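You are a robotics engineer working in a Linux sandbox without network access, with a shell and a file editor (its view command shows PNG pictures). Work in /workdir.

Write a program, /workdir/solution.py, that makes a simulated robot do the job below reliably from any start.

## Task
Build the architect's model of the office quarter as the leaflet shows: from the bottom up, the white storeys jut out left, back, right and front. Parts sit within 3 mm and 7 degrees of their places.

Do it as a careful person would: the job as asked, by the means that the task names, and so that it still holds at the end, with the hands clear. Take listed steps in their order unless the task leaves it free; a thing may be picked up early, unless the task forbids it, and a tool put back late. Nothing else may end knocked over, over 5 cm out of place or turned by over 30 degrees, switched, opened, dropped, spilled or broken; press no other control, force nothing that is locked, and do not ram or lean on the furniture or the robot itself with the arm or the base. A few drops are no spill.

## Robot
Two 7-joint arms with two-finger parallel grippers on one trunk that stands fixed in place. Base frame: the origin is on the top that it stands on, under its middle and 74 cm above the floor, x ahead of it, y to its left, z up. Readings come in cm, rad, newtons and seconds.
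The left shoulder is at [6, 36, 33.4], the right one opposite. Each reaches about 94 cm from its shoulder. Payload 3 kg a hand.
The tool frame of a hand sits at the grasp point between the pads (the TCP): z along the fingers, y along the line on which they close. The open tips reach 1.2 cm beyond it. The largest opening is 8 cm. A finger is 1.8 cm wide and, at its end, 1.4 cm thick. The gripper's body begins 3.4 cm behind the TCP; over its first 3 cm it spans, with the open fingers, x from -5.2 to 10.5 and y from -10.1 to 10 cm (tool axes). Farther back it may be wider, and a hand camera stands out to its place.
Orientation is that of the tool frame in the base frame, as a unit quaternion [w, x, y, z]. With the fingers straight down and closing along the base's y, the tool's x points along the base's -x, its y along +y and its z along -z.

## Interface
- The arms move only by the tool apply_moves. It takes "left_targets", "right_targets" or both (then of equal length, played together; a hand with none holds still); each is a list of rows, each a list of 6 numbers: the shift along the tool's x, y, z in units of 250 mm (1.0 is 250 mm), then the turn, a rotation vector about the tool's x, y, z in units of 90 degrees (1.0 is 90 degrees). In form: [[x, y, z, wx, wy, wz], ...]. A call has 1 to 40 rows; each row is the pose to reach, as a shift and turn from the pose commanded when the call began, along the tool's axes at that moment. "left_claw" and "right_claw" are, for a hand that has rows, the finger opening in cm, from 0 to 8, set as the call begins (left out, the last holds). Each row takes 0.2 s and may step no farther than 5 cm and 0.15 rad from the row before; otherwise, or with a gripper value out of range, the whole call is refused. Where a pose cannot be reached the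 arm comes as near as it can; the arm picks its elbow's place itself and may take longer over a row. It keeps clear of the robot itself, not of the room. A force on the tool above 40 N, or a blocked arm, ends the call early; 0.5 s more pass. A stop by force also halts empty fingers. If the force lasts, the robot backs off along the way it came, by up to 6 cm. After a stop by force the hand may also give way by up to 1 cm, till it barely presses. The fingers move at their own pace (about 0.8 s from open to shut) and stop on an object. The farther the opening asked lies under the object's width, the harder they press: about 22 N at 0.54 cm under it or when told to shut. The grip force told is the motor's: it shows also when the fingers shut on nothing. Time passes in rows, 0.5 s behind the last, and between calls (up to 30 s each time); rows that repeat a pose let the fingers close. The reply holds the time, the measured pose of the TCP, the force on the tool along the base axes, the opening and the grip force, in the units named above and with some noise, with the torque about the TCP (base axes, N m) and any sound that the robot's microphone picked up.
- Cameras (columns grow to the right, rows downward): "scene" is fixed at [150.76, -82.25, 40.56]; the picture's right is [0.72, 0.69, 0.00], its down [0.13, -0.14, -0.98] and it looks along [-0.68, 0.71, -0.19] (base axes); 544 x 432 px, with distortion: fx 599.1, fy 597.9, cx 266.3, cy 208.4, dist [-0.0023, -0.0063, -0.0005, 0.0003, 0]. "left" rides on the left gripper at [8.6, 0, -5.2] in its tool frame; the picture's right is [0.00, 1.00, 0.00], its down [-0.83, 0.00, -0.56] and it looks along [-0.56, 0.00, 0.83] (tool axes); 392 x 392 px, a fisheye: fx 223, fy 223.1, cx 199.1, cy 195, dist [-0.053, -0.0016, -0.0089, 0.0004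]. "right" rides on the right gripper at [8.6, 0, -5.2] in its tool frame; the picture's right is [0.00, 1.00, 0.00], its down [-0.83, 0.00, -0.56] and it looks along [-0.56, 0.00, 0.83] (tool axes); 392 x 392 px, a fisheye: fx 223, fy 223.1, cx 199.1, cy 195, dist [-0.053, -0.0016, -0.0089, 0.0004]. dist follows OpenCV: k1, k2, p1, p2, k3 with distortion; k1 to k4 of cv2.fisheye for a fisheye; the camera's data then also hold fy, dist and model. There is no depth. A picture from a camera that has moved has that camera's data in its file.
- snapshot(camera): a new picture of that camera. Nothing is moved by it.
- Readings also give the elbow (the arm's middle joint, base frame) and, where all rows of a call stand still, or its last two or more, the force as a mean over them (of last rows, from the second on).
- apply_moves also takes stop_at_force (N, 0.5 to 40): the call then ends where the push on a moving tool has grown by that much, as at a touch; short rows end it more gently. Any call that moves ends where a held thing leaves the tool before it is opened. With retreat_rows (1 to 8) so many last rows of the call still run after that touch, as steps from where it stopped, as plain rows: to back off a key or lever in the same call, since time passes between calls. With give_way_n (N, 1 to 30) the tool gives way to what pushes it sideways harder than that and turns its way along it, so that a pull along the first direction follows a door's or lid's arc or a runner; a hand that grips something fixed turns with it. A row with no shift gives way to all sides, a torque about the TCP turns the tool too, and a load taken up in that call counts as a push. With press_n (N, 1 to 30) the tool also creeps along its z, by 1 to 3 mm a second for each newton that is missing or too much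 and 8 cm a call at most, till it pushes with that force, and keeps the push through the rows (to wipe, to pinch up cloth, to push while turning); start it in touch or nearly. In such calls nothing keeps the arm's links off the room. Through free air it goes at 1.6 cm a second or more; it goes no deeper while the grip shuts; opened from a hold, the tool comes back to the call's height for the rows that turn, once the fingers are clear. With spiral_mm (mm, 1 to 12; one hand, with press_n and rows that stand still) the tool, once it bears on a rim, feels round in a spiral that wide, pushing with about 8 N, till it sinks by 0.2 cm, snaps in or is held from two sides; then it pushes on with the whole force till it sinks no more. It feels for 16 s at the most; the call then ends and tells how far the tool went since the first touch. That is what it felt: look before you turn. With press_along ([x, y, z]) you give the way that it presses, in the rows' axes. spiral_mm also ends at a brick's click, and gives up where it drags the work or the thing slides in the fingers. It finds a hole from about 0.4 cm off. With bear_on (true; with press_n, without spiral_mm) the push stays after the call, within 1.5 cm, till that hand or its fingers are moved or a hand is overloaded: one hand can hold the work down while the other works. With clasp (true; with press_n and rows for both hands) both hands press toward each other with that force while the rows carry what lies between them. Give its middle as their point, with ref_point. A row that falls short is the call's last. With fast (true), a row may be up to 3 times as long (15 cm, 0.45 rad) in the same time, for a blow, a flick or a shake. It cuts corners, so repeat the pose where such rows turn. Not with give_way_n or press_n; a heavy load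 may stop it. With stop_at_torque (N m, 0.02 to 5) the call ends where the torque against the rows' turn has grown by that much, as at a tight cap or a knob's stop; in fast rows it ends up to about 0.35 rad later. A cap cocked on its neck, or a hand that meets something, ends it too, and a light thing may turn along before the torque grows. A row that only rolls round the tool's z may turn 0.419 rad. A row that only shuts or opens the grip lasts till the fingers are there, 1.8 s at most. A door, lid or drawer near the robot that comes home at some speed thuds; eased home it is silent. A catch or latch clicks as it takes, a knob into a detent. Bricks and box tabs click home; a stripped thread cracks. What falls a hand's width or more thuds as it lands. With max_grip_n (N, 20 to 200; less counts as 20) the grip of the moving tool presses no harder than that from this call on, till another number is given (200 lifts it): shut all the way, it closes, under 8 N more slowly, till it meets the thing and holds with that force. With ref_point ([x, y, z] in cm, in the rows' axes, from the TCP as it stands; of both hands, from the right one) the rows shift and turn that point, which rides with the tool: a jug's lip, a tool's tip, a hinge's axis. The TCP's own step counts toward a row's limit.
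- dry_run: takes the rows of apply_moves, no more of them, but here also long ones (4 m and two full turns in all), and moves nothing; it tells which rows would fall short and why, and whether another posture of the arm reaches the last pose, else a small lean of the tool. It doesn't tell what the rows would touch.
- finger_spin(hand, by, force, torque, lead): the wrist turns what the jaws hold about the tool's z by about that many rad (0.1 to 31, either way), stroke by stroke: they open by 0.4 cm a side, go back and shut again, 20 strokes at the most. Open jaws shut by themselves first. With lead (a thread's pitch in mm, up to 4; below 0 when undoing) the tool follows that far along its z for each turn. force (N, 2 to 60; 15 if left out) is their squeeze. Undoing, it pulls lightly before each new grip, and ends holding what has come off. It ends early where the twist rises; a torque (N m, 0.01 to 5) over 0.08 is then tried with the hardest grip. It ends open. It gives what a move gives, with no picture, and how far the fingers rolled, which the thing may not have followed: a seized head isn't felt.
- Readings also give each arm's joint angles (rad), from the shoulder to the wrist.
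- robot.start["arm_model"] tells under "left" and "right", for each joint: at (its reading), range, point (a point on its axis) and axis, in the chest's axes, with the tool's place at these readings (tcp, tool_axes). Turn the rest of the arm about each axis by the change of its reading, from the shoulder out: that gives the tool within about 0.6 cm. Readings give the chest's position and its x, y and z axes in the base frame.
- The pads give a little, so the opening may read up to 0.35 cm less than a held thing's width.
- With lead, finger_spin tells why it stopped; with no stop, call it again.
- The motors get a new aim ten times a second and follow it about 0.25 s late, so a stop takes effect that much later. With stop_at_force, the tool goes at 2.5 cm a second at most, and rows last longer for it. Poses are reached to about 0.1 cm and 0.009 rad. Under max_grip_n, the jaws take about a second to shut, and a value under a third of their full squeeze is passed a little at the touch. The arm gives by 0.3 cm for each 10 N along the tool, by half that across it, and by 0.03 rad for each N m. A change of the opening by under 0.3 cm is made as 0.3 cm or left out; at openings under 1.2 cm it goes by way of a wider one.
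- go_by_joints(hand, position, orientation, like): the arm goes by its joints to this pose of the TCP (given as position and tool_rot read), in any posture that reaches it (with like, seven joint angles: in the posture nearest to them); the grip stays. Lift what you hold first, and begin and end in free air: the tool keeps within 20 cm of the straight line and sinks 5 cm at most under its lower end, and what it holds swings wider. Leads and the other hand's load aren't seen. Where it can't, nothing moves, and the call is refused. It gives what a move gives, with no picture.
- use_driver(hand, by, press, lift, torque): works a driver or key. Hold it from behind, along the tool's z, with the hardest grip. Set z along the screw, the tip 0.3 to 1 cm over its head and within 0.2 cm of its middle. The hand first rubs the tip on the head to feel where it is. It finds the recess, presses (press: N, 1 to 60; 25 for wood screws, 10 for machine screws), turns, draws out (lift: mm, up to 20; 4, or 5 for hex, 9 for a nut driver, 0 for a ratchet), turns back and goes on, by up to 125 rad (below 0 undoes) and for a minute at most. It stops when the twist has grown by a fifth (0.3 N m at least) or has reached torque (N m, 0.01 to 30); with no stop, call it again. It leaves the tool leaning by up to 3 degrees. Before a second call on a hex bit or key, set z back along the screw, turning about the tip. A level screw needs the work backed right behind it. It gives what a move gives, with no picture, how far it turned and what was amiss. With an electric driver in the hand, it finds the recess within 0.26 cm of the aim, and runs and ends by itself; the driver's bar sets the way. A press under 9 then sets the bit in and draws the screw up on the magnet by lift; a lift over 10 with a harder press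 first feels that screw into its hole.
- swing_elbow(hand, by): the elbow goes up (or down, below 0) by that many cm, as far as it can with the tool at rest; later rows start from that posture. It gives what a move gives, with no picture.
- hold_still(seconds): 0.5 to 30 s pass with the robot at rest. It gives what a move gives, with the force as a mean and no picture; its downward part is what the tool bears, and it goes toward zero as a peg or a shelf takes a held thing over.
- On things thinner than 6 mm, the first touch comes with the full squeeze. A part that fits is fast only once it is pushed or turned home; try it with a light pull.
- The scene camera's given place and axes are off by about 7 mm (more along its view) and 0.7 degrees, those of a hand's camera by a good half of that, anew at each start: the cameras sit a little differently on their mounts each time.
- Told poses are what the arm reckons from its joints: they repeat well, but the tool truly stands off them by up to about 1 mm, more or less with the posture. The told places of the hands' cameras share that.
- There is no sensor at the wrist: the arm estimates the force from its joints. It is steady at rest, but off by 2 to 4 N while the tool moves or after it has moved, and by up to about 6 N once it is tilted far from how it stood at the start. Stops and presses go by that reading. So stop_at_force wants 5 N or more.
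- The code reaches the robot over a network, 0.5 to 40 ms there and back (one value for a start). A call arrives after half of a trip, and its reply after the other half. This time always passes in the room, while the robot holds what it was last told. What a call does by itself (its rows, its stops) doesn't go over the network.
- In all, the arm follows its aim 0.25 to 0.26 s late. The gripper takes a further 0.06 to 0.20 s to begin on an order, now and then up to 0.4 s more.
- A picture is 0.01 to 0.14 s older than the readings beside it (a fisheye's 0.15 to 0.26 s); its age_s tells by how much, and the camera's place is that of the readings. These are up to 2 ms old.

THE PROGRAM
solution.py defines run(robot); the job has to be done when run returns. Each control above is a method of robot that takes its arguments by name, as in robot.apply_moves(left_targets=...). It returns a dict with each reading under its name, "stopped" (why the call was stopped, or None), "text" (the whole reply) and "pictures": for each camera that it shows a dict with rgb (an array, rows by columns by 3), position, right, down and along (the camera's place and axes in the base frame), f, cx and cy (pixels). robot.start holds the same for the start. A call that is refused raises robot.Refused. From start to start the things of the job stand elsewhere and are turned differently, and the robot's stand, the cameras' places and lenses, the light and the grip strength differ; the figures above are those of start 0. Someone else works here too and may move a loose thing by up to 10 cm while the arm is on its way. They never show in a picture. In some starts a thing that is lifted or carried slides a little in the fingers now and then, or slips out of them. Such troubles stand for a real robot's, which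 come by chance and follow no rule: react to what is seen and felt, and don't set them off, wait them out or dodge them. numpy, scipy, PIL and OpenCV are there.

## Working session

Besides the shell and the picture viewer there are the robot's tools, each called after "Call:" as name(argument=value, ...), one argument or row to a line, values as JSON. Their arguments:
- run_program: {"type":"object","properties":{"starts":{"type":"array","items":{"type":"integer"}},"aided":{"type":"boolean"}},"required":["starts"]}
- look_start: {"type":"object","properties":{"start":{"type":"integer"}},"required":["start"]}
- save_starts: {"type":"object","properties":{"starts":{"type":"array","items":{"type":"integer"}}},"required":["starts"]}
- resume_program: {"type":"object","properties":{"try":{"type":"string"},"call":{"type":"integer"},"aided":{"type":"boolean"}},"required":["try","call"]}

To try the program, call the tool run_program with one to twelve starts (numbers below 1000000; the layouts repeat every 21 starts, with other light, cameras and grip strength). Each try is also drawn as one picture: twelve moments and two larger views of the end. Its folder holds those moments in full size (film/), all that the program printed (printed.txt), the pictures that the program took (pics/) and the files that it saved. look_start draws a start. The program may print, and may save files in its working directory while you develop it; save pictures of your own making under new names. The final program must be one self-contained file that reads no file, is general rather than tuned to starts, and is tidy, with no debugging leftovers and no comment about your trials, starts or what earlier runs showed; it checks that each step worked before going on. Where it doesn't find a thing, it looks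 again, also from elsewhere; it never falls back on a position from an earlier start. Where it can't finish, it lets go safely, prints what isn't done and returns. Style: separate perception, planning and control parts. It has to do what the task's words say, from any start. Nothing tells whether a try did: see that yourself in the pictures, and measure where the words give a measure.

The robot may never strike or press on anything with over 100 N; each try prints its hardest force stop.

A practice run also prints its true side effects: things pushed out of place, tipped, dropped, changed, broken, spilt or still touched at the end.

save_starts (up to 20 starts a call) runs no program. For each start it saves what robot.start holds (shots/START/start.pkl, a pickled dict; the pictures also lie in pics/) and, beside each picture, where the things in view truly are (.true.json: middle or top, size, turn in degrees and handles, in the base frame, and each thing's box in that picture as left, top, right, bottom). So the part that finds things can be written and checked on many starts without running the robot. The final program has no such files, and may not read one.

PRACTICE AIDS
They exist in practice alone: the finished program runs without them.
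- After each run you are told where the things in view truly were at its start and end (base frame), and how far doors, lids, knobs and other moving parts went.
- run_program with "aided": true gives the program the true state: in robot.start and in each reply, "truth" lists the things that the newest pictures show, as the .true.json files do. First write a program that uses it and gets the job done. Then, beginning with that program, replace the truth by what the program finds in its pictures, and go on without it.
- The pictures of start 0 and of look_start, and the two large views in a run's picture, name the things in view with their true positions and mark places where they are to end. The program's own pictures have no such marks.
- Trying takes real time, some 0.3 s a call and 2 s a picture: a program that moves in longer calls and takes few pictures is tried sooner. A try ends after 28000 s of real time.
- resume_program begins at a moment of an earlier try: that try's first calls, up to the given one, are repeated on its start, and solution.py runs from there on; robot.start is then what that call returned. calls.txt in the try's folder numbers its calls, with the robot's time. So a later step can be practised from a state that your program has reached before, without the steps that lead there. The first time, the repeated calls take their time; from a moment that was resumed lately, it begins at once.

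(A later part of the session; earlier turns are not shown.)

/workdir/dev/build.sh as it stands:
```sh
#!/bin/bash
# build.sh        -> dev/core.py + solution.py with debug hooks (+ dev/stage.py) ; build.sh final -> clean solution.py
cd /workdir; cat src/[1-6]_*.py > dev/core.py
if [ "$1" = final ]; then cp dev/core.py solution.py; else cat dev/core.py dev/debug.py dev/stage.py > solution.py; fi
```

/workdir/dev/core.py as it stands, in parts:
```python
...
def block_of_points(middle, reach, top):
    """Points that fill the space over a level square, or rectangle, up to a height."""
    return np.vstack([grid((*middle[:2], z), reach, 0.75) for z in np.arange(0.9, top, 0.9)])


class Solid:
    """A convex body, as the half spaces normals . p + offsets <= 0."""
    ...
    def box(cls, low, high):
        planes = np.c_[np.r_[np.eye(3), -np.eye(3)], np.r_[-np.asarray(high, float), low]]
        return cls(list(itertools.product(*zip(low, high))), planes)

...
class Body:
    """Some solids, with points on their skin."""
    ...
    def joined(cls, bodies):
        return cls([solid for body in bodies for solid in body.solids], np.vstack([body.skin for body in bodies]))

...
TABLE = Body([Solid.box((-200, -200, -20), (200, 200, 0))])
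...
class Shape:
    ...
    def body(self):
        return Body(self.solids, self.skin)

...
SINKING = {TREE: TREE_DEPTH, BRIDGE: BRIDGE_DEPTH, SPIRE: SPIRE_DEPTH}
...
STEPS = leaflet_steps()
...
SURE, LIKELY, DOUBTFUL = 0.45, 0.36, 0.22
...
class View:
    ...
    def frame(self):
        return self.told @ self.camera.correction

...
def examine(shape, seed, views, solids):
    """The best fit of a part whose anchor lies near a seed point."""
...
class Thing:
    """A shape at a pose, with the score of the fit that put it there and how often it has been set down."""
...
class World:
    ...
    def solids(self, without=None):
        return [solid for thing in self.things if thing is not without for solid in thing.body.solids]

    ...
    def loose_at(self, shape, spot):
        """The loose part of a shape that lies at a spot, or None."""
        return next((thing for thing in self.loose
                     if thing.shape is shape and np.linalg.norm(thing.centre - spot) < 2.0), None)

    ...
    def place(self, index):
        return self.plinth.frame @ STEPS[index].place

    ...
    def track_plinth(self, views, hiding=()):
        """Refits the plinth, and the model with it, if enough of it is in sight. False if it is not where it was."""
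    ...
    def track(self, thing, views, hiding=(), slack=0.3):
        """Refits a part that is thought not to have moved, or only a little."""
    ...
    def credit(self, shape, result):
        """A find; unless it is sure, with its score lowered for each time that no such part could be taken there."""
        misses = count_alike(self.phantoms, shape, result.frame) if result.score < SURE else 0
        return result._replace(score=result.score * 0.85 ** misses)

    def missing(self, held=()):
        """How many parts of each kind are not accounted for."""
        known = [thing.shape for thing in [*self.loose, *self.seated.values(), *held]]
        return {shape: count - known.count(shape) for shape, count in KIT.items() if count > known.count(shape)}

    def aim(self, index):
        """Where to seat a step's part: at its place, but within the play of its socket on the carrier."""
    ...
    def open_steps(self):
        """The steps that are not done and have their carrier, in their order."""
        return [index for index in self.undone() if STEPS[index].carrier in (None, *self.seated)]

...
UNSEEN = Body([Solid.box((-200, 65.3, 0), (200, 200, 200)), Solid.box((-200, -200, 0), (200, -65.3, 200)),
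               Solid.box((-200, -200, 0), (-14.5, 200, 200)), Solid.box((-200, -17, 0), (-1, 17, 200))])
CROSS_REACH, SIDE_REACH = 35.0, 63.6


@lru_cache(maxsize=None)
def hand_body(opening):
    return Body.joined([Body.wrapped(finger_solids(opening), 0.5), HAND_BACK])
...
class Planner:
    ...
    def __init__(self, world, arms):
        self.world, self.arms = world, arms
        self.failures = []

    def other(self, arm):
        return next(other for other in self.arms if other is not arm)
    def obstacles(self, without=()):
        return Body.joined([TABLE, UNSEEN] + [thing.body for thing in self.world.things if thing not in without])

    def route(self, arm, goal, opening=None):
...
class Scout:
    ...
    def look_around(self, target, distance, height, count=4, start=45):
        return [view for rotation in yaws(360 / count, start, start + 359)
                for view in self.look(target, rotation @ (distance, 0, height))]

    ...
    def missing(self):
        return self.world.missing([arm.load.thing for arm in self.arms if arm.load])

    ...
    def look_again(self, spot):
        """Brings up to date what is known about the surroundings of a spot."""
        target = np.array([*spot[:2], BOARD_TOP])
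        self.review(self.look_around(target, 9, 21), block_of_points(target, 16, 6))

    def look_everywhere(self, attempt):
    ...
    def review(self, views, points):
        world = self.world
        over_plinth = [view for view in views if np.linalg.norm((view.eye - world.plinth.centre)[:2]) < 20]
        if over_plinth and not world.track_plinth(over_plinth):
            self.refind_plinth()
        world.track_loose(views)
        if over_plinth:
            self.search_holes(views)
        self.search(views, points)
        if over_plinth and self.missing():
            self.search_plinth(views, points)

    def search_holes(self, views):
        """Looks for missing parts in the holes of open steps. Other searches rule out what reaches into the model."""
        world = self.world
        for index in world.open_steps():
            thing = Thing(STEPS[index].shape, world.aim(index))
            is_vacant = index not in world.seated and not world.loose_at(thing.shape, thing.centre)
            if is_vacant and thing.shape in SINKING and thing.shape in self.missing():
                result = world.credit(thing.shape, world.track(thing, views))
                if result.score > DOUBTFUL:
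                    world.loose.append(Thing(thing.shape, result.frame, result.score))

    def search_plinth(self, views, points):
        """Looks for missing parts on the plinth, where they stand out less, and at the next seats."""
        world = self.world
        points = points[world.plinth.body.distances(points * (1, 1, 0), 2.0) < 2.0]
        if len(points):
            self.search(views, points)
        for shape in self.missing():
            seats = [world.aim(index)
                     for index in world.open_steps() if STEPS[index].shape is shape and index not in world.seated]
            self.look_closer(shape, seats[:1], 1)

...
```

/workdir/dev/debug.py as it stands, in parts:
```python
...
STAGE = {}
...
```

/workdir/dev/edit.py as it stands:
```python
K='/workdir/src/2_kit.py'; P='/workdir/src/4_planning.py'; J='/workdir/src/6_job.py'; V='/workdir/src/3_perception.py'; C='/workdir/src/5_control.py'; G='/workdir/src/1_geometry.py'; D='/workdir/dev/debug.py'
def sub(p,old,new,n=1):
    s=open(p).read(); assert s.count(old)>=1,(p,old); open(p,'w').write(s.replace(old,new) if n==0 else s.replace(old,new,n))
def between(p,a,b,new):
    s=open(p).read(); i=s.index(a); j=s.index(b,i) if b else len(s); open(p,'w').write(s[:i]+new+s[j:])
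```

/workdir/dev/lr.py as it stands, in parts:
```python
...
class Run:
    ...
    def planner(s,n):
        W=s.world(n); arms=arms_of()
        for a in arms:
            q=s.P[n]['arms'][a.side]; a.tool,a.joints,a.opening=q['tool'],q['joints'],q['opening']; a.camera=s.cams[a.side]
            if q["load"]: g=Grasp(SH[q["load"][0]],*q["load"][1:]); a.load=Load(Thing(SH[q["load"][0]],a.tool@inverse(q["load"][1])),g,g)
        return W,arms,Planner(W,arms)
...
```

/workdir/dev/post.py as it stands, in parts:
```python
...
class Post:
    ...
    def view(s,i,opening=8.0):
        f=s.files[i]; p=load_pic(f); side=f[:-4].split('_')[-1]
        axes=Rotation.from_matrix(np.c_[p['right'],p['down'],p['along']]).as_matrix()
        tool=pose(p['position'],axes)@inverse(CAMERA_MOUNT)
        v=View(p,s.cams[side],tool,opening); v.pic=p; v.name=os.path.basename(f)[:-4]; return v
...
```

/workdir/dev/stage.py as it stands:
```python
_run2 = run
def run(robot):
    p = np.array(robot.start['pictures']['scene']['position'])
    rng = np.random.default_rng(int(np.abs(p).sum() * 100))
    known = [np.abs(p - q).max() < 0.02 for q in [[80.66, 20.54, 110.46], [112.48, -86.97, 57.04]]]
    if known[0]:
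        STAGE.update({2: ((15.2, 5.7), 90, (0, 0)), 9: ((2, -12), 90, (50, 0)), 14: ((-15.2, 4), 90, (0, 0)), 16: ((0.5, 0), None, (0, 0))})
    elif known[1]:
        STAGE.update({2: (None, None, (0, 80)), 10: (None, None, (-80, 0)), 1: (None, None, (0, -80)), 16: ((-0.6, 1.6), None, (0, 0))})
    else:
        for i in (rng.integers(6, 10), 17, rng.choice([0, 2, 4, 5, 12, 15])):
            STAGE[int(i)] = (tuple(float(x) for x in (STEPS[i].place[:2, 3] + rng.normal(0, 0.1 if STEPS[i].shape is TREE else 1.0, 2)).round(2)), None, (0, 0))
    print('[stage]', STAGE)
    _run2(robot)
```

```bash
cd /workdir/dev; cat > /workdir/dev/e1.py <<'E'
from edit import *
between(J,"    def search_holes(self, views):","    def search_plinth(",'''    def search_seats(self, views):
        """Looks for missing parts where other searches do not reach: in the holes of open steps and on the stacks."""
        world = self.world
        for index in world.open_steps():
            shape, thing = STEPS[index].shape, Thing(STEPS[index].shape, world.aim(index))
            if index in world.seated or world.loose_at(shape, thing.centre) or shape not in self.missing():
                continue
            sunk = shape in SINKING and world.track(thing, views)
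            perched = STEPS[index].carrier is not None and examine(shape, thing.centre, views, world.solids())
            for result, least in ((sunk, DOUBTFUL), (perched, LIKELY)):
                if result and world.credit(shape, result).score > least:
                    world.loose.append(Thing(shape, result.frame, result.score))
                    break

''')
sub(J,"self.search_holes(views)","self.search_seats(views)")
sub(J,'''        self.review(self.look_around(target, 9, 21), block_of_points(target, 16, 6))
''','''        with self.planner.wary_of(spot):
            self.review(self.look_around(target, 9, 21), block_of_points(target, 16, 6))
''')
sub(P,'''        self.failures = []

''','''        self.failures, self.hazards = [], []

''')
sub(P,'''        return Body.joined([TABLE, UNSEEN] + [thing.body for thing in self.world.things if thing not in without])
''','''        bodies = [thing.body for thing in self.world.things if thing not in without]
        return Body.joined([TABLE, UNSEEN, *self.hazards, *bodies])

    @contextlib.contextmanager
    def wary_of(self, spot):
        """Keeps the hands for a while out of the room that a part takes up if it fell from a spot onto the model."""
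        skin = np.vstack([np.zeros((0, 3))] + [thing.body.skin for thing in self.world.seated.values()])
        under = skin[(np.linalg.norm((skin - spot)[:, :2], axis=1) < PERCH[0]) & (skin[:, 2] < spot[2] + 1)]
        if len(under):
            top = np.array([*spot[:2], under[:, 2].max()])
            self.hazards = [Body([Solid.box((top - PERCH) * (1, 1, 0), top + PERCH)])]
        try:
            yield
        finally:
            self.hazards = []
''')
sub(P,'''CROSS_REACH, SIDE_REACH = 35.0, 63.6
''','''CROSS_REACH, SIDE_REACH = 35.0, 63.6

# How far a part that has fallen onto the model may reach from where it landed: to the sides and up.
PERCH = np.array([3.0, 3.0, 5.6])
''')
E
python3 e1.py; grep -n "search_holes" debug.py ../src/*.py; cat debug.py | head -150
```

```text
# ---------------- DEBUG ----------------
import pickle, time, traceback, sys
np.set_printoptions(precision=2, suppress=True, linewidth=200)
DBG = dict(n=0, calls=0, truth=None, t0=time.time(), log=None, builder=None)
def log(*a):
    DBG['log'].write('[%d c%d p%d] ' % (time.time() - DBG['t0'], DBG['calls'], DBG['n']) + ' '.join(str(x) for x in a) + '\n'); DBG['log'].flush()
def fs(f):
    return '%s lean %.1f yaw %.1f' % (f[:3, 3], degrees_between(f[:3, 2], EZ), heading(f[:3, 0]))
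def vs_truth(shape, frame):
    T = [t for t in DBG['truth'] or [] if shape.name in t['name']]
    if not T: return ''
    c = transform(frame, shape.centre); t = min(T, key=lambda t: np.linalg.norm(c - t['centre']))
    d = c - t['centre']
    if np.linalg.norm(d) > 3: return 'truth far'
    per = 360 / (shape.symmetry or 1e9)
    return 'truth d %s tilt %s/%.1f dyaw %.1f' % (d, t['tilt'], degrees_between(frame[:3, 2], EZ), (heading(frame[:3, 0]) - t['yaw'] + per / 2) % per - per / 2)
class Spy:
    def __init__(s, r): s.r = r; s.start = r.start; s.Refused = r.Refused
    def __getattr__(s, k):
        def f(**kw):
            DBG['calls'] += 1
            if DBG['calls'] > 2600 or time.time() - DBG['t0'] > 9000: raise RuntimeError('debug limit')
            rep = getattr(s.r, k)(**kw)
            if k == 'snapshot':
                DBG['truth'] = rep.get('truth'); DBG['pic'] = rep['pictures'][kw['camera']]
            else:
                DBG['reply'] = rep
                if rep.get('stopped'): log('   stopped:', rep['stopped'][:60], '..', rep['stopped'][-90:])
            return rep
        return f
def wrap(cls, name, after=None, before=None):
    old = getattr(cls, name) if cls else globals()[name]
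    def new(*a, **k):
        if before: before(*a, **k)
        t = time.process_time(); r = old(*a, **k)
        if after: after(r, time.process_time() - t, *a, **k)
        return r
    if cls: setattr(cls, name, new)
    else: globals()[name] = new
def world_state(w):
    return dict(board=w.board and w.board.frame, leaflet=w.leaflet and w.leaflet.frame, plinth=w.plinth and w.plinth.frame,
                loose=[(t.shape.name, t.frame, t.score) for t in w.loose], seated={i: t.frame for i, t in w.seated.items()})
def _pic(v, dt, drv, arm):
    b = DBG['builder']; v.number = DBG['n']
    pickle.dump(dict(pic=DBG['pic'], truth=DBG['truth'], side=arm.side, tool=arm.tool, opening=arm.opening, joints=arm.joints, correction=arm.camera.correction, white=arm.camera.white, cams={a.side: (a.camera.correction, a.camera.white) for a in b.arms},
                     world=world_state(b.world), caller=[f.name for f in traceback.extract_stack()[-12:-2] if f.name != 'new'], call=DBG['calls'],
                     arms={a.side: dict(tool=a.tool, joints=a.joints, opening=a.opening, load=a.load and (a.load.thing.shape.name, a.load.grasp.hold, a.load.grasp.width)) for a in b.arms}),
                open('v%03d.pkl' % DBG['n'], 'wb'))
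    DBG['n'] += 1
wrap(Driver, 'picture', _pic)
wrap(None, 'scan', lambda r, dt, shape, *a: log('scan', shape.name, '%.2f' % r.score, fs(r.frame), '%.1fs' % dt))
wrap(World, 'calibrate', lambda r, dt, w, v: log('calibrated', fs(w.plinth.frame), [twist_between(np.eye(4), a.camera.correction) * (1, 1, 1, 57, 57, 57) for a in DBG['builder'].arms]))
wrap(World, 'track_layout', lambda r, dt, w, v: log('layout', fs(w.board.frame), fs(w.leaflet.frame)))
wrap(Search, 'find', lambda r, dt, s, shape, n: log('find', shape.name, '%.1fs' % dt, *['\n      %.2f %s %s' % (x.score, fs(x.frame), vs_truth(shape, x.frame)) for x in r]))
wrap(Builder, 'look_closer', lambda r, dt, b, shape, f, n: f and n and log('look_closer', *['\n      %.2f %s %s' % (x.score, fs(x.frame), vs_truth(shape, x.frame)) for x in b.world.loose if x.shape is shape]))
def ss(s):
    t = s.frame @ s.grasp.hold
    return '%s c%.1f tcp %s lean %.0f yaw %.0f w%.1f o%s hold %s' % (s.arm.side, s.cost, t[:3, 3], degrees_between(t[:3, 2], -EZ), tool_yaw(t[:3, :3]), s.grasp.width, s.opening, s.grasp.hold[:3, 3])
def _plan(p, dt, *a, **k):
    if p is None: return log('PLAN none %.1fs' % dt)
    log('PLAN %s cost %.1f seats %s %.1fs\n      pick %s\n      drop %s' % (p.thing.shape.name, p.cost, p.seats, dt, ss(p.pick), ss(p.drop)), *['\n      meet ' + ss(s) for s in p.meeting or ()])
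wrap(Planner, 'plan_step', _plan, lambda p, i: log('==== step', i, STEPS[i].name))
wrap(Planner, 'plan_set_down', lambda p, dt, *a, **k: DBG.get('quiet') or _plan(p, dt))
wrap(Planner, 'hindrances', lambda r, dt, *a: (DBG.update(quiet=False), dt > .3 and log('HINDRANCES', r, '%.0fs' % dt)), lambda *a: DBG.update(quiet=True))
wrap(Planner, 'plan_drag', lambda d, dt, p, t: log('DRAG', t.shape.name, fs(t.frame), '%.0fs' % dt, d and '%.1f %s shift %s tool %s lean %.0f yaw %.0f' % (d.cost, d.arm.side, d.shift, d.tool[:3, 3], degrees_between(d.tool[:3, 2], -EZ), tool_yaw(d.tool[:3, :3]))))
wrap(Builder, 'look_again', lambda r, dt, b, spot: log('LOOKED', np.array(spot), '%.0fs' % dt, 'missing', [s.name for s in b.missing()], *['\n      %s %.2f %s %s' % (x.shape.name, x.score, fs(x.frame), vs_truth(x.shape, x.frame)) for x in b.world.loose if np.linalg.norm((x.centre - spot)[:2]) < 14 and x not in b.vetted]))
wrap(Planner, 'plan_rescue', lambda r, dt, p, t: (r or dt > 1.5) and log('RESCUE', t.shape.name, bool(r), '%.1fs' % dt))
wrap(Planner, 'route', lambda r, dt, p, arm, goal, *a: (r is None or dt > 2) and log('route', arm.side, r and len(r), '%.1fs' % dt, goal[:3, 3]))
def _track(r, dt, w, thing, views, *a):
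    log('  track', thing.shape.name, 'score %.2f (was %.2f) seen %.0f' % (r.score, thing.score, r.seen), 'moved', twist_between(thing.frame, r.frame, thing.shape.centre) * (1, 1, 1, 57, 57, 57), vs_truth(thing.shape, r.frame))
wrap(World, 'track', _track)
def _fit(r, dt, shape, *a, **k):
    if shape is PLINTH: DBG['plinth'] = r
wrap(None, 'fit', _fit)
wrap(World, 'track_plinth', lambda r, dt, w, *a: log('  plinth', r, '%.2f seen %.0f' % (DBG['plinth'].score, DBG['plinth'].seen), fs(w.plinth.frame)))
def _held(r, dt, shape, expected, view, *a):
    t = twist_between(expected, r.frame, shape.centre); R = view.tool[:3, :3]
    log('  held', shape.name, 'score %.2f' % r.score, 'moved(tool)', t[:3] @ R, t[3:] @ R * 57, vs_truth(shape, r.frame))
wrap(None, 'measure_held', _held)
wrap(Builder, 'check_offered', lambda r, dt, b, thing, st, views: log('  offered', twist_between(b.planner.other(st.arm).load_frame, thing.frame, thing.shape.centre) * (1, 1, 1, 57, 57, 57), vs_truth(thing.shape, thing.frame)))
wrap(Driver, 'close_on', lambda r, dt, d, arm, w: log('  closed', r, arm.opening, arm.squeeze))
def _feel(r, dt, d, arm, goal, *a):
    rep = DBG['reply']
    log('  feel', r, 'left to go', goal[:3, 3] - arm.tool[:3, 3], 'F', np.array(rep[arm.side + '_ft_force']), arm.load and ('load ' + fs(arm.load_frame)) or '')
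wrap(Driver, 'feel', _feel)
wrap(Builder, 'lower', lambda r, dt, b, arm, i, g, f: log('  lower %.2f' % r, 'spiral' * f))
wrap(Builder, 'is_home', lambda r, dt, b, arm, i: log('  stands_home', r, b.off_aim(arm, i), '%.1f' % degrees_between(arm.load_frame[:3, 2], EZ)))
wrap(Driver, 'relieve', lambda r, dt, d, arm, *a: log('  relieved', a, 'F %.1f' % arm.bearing))
wrap(Builder, 'unwind', before=lambda b, arm: log('UNWIND', arm.side, arm.tool[:3, 3], arm.joints))
wrap(Driver, 'raise_elbow', lambda r, dt, d, arm: log('  elbow', arm.side, arm.joints))
wrap(Builder, 'inspect', before=lambda b, i, *a: log('INSPECT', STEPS[i].name))
wrap(Builder, 'check_model', before=lambda b: log('==== check_model'))
wrap(Builder, 'straighten', before=lambda b, i: log('==== straighten', STEPS[i].name))
wrap(Planner, 'plan_straightening', lambda r, dt, p, i: log('  stance %.1fs' % dt, r and ss(r)))
wrap(Builder, 'measure_crown', lambda r, dt, b, arm, i, v: log('  crown off', -b.off_aim(arm, i)))
wrap(Driver, 'release', before=lambda d, arm, o: arm.load and arm.load.thing.shape is TREE and log('  release crown at', transform(inverse(DBG['builder'].world.plinth.frame) @ arm.load_frame, TREE.anchor), 'F', np.array(DBG['reply'][arm.side + '_ft_force'])))
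wrap(Builder, 'refit', lambda r, dt, b, i, v: log('  confirm', STEPS[i].name, r, np.array(b.world.misfit(i, b.world.seated[i].frame))))
wrap(None, 'locate_near', lambda r, dt, shape, *a: log('  located %.2f %.0fs' % (r.score, dt), fs(r.frame), vs_truth(shape, r.frame)))
wrap(Builder, 'recover', before=lambda b, t: log('TROUBLE', t, t.spot))
wrap(Builder, '__init__', lambda r, dt, b, robot: DBG.update(builder=b))
STAGE = {}
_seat = Builder.seat
def _staged(b, index, stance):
    """Lets go of the load over a spot in the plinth's frame (or, with None, over a free spot), once for a step."""
    if index not in STAGE:
        return _seat(b, index, stance)
    xy, yaw, tilt = STAGE.pop(index); arm = stance.arm; shape = arm.load.thing.shape; P = b.world.plinth.frame
    if xy is None:
        site = b.planner.free_spots(arm.load.thing, [], LEAST_GAP, arm); spot = transform(site.frames[0], shape.centre); xy = transform(inverse(P), spot)[:2]
    obstacles = b.planner.obstacles(); body = arm.moving_body(min(8, arm.opening + 1.5))
    for h in np.arange(1.5, 24, 0.75):
        for spin in ([yaw, yaw + 180] if yaw is not None else range(0, 360, 45)):
            for S in shape.symmetries[::3 if shape.is_round else 1]:
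                R = P[:3, :3] @ turn(EZ, spin) @ Rotation.from_rotvec(np.radians([*tilt, 0])).as_matrix() @ S[:3, :3]
                c = np.r_[transform(P, (*xy, 0))[:2], h]; tool = pose(c - R @ shape.centre, R) @ arm.load.grasp.hold
                if degrees_between(tool[:3, 2], -EZ) < 92 and obstacles.gap(body, tool) > .3 and np.isfinite(arm.strain(tool[None], obstacles)[0]):
                    try: b.go(arm, tool)
                    except NoWay: continue
                    log('STAGED', shape.name, c); print('[staged %s at %s]' % (STEPS[index].name, c))
                    b.driver.release(arm, min(8, arm.opening + 1.5)); b.driver.command('hold_still', seconds=1.0); b.withdraw(arm)
                    raise Trouble('staged drop', c)
    log('staging failed'); return _seat(b, index, stance)
Builder.seat = _staged
_run = run
def run(robot):
    DBG['log'] = open('log.txt', 'w'); DBG['t0'] = time.time()
    try:
        _run(Spy(robot))
    except Exception:
        log(traceback.format_exc()); print(traceback.format_exc()[-600:])
    log('end'); print('%.0f s, %d calls, %d pictures' % (time.time() - DBG['t0'], DBG['calls'], DBG['n']))
```

```bash
cd /workdir/dev; bash build.sh; cat > t_perch.py <<'E'
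from scene import *
import multiprocessing as mp
def job(name):
    r=Run(name); out=[]; n=0
    while n<len(r.P)-4:
        c=r.P[n]['caller']
        if all(('look_again' in r.P[k]['caller'] and 'review' not in r.P[k]['caller']) or ('check_model' in r.P[k]['caller'] and 'inspect' not in r.P[k]['caller']) for k in range(n,n+4)):
            w=r.world(n); views=[r.view(k) for k in range(n,n+4)]
            if any(np.linalg.norm((v.eye-w.plinth.centre)[:2])<20 for v in views):
                w.track_plinth(views)
                for i in w.open_steps():
                    if STEPS[i].carrier is not None and i not in w.seated:
                        th=Thing(STEPS[i].shape,w.aim(i)); res=examine(th.shape,th.centre,views,w.solids())
                        if res and res.score>0.2: out.append('%s p%d %s %.2f off %s'%(name,n,STEPS[i].name,res.score,(res.frame[:3,3]-th.frame[:3,3]).round(1)))
                        else: out.append(None)
            n+=4
        else: n+=1
    return out
names=[os.path.basename(d) for d in sorted(glob.glob('/workdir/runs/02[47]_*'))]
with mp.Pool(4) as p: R=sum(p.map(job,names),[])
print(len(R)); print('\n'.join(x for x in R if x))
E
nproc; time python3 t_perch.py
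```

```text
2
167
027_start1028 p53 dome 0.64 off [-0.8  1.1  0.4]
027_start1036 p204 spire 0.37 off [ 1.3 -0.3  1. ]
027_start1036 p214 spire 0.26 off [ 0.5 -1.4  1.5]
027_start1036 p397 solar roof 0.39 off [-0.3  0.1 -0.2]
027_start1037 p176 spire 0.39 off [ 1.  -0.3  1. ]
real	0m53.080s
user	1m21.278s
sys	0m3.189s
```

```bash
cd /workdir/dev; cat > stage.py <<'E'
_run2 = run
def run(robot):
    p = np.array(robot.start['pictures']['scene']['position'])
    rng = np.random.default_rng(int(np.abs(p).sum() * 100))
    if rng.random() < 0.3:
        for i in (17, rng.choice([14, 15, 16])):
            STAGE[int(i)] = (tuple(float(x) for x in (STEPS[i].place[:2, 3] + rng.normal(0, 0.8, 2)).round(2)), None, (0, 0))
    print('[stage]', STAGE)
    _run2(robot)
E
bash build.sh; cd ..; python3 -c "import solution"; awk 'length>120' src/*.py | head
```

```text
(no output)
```

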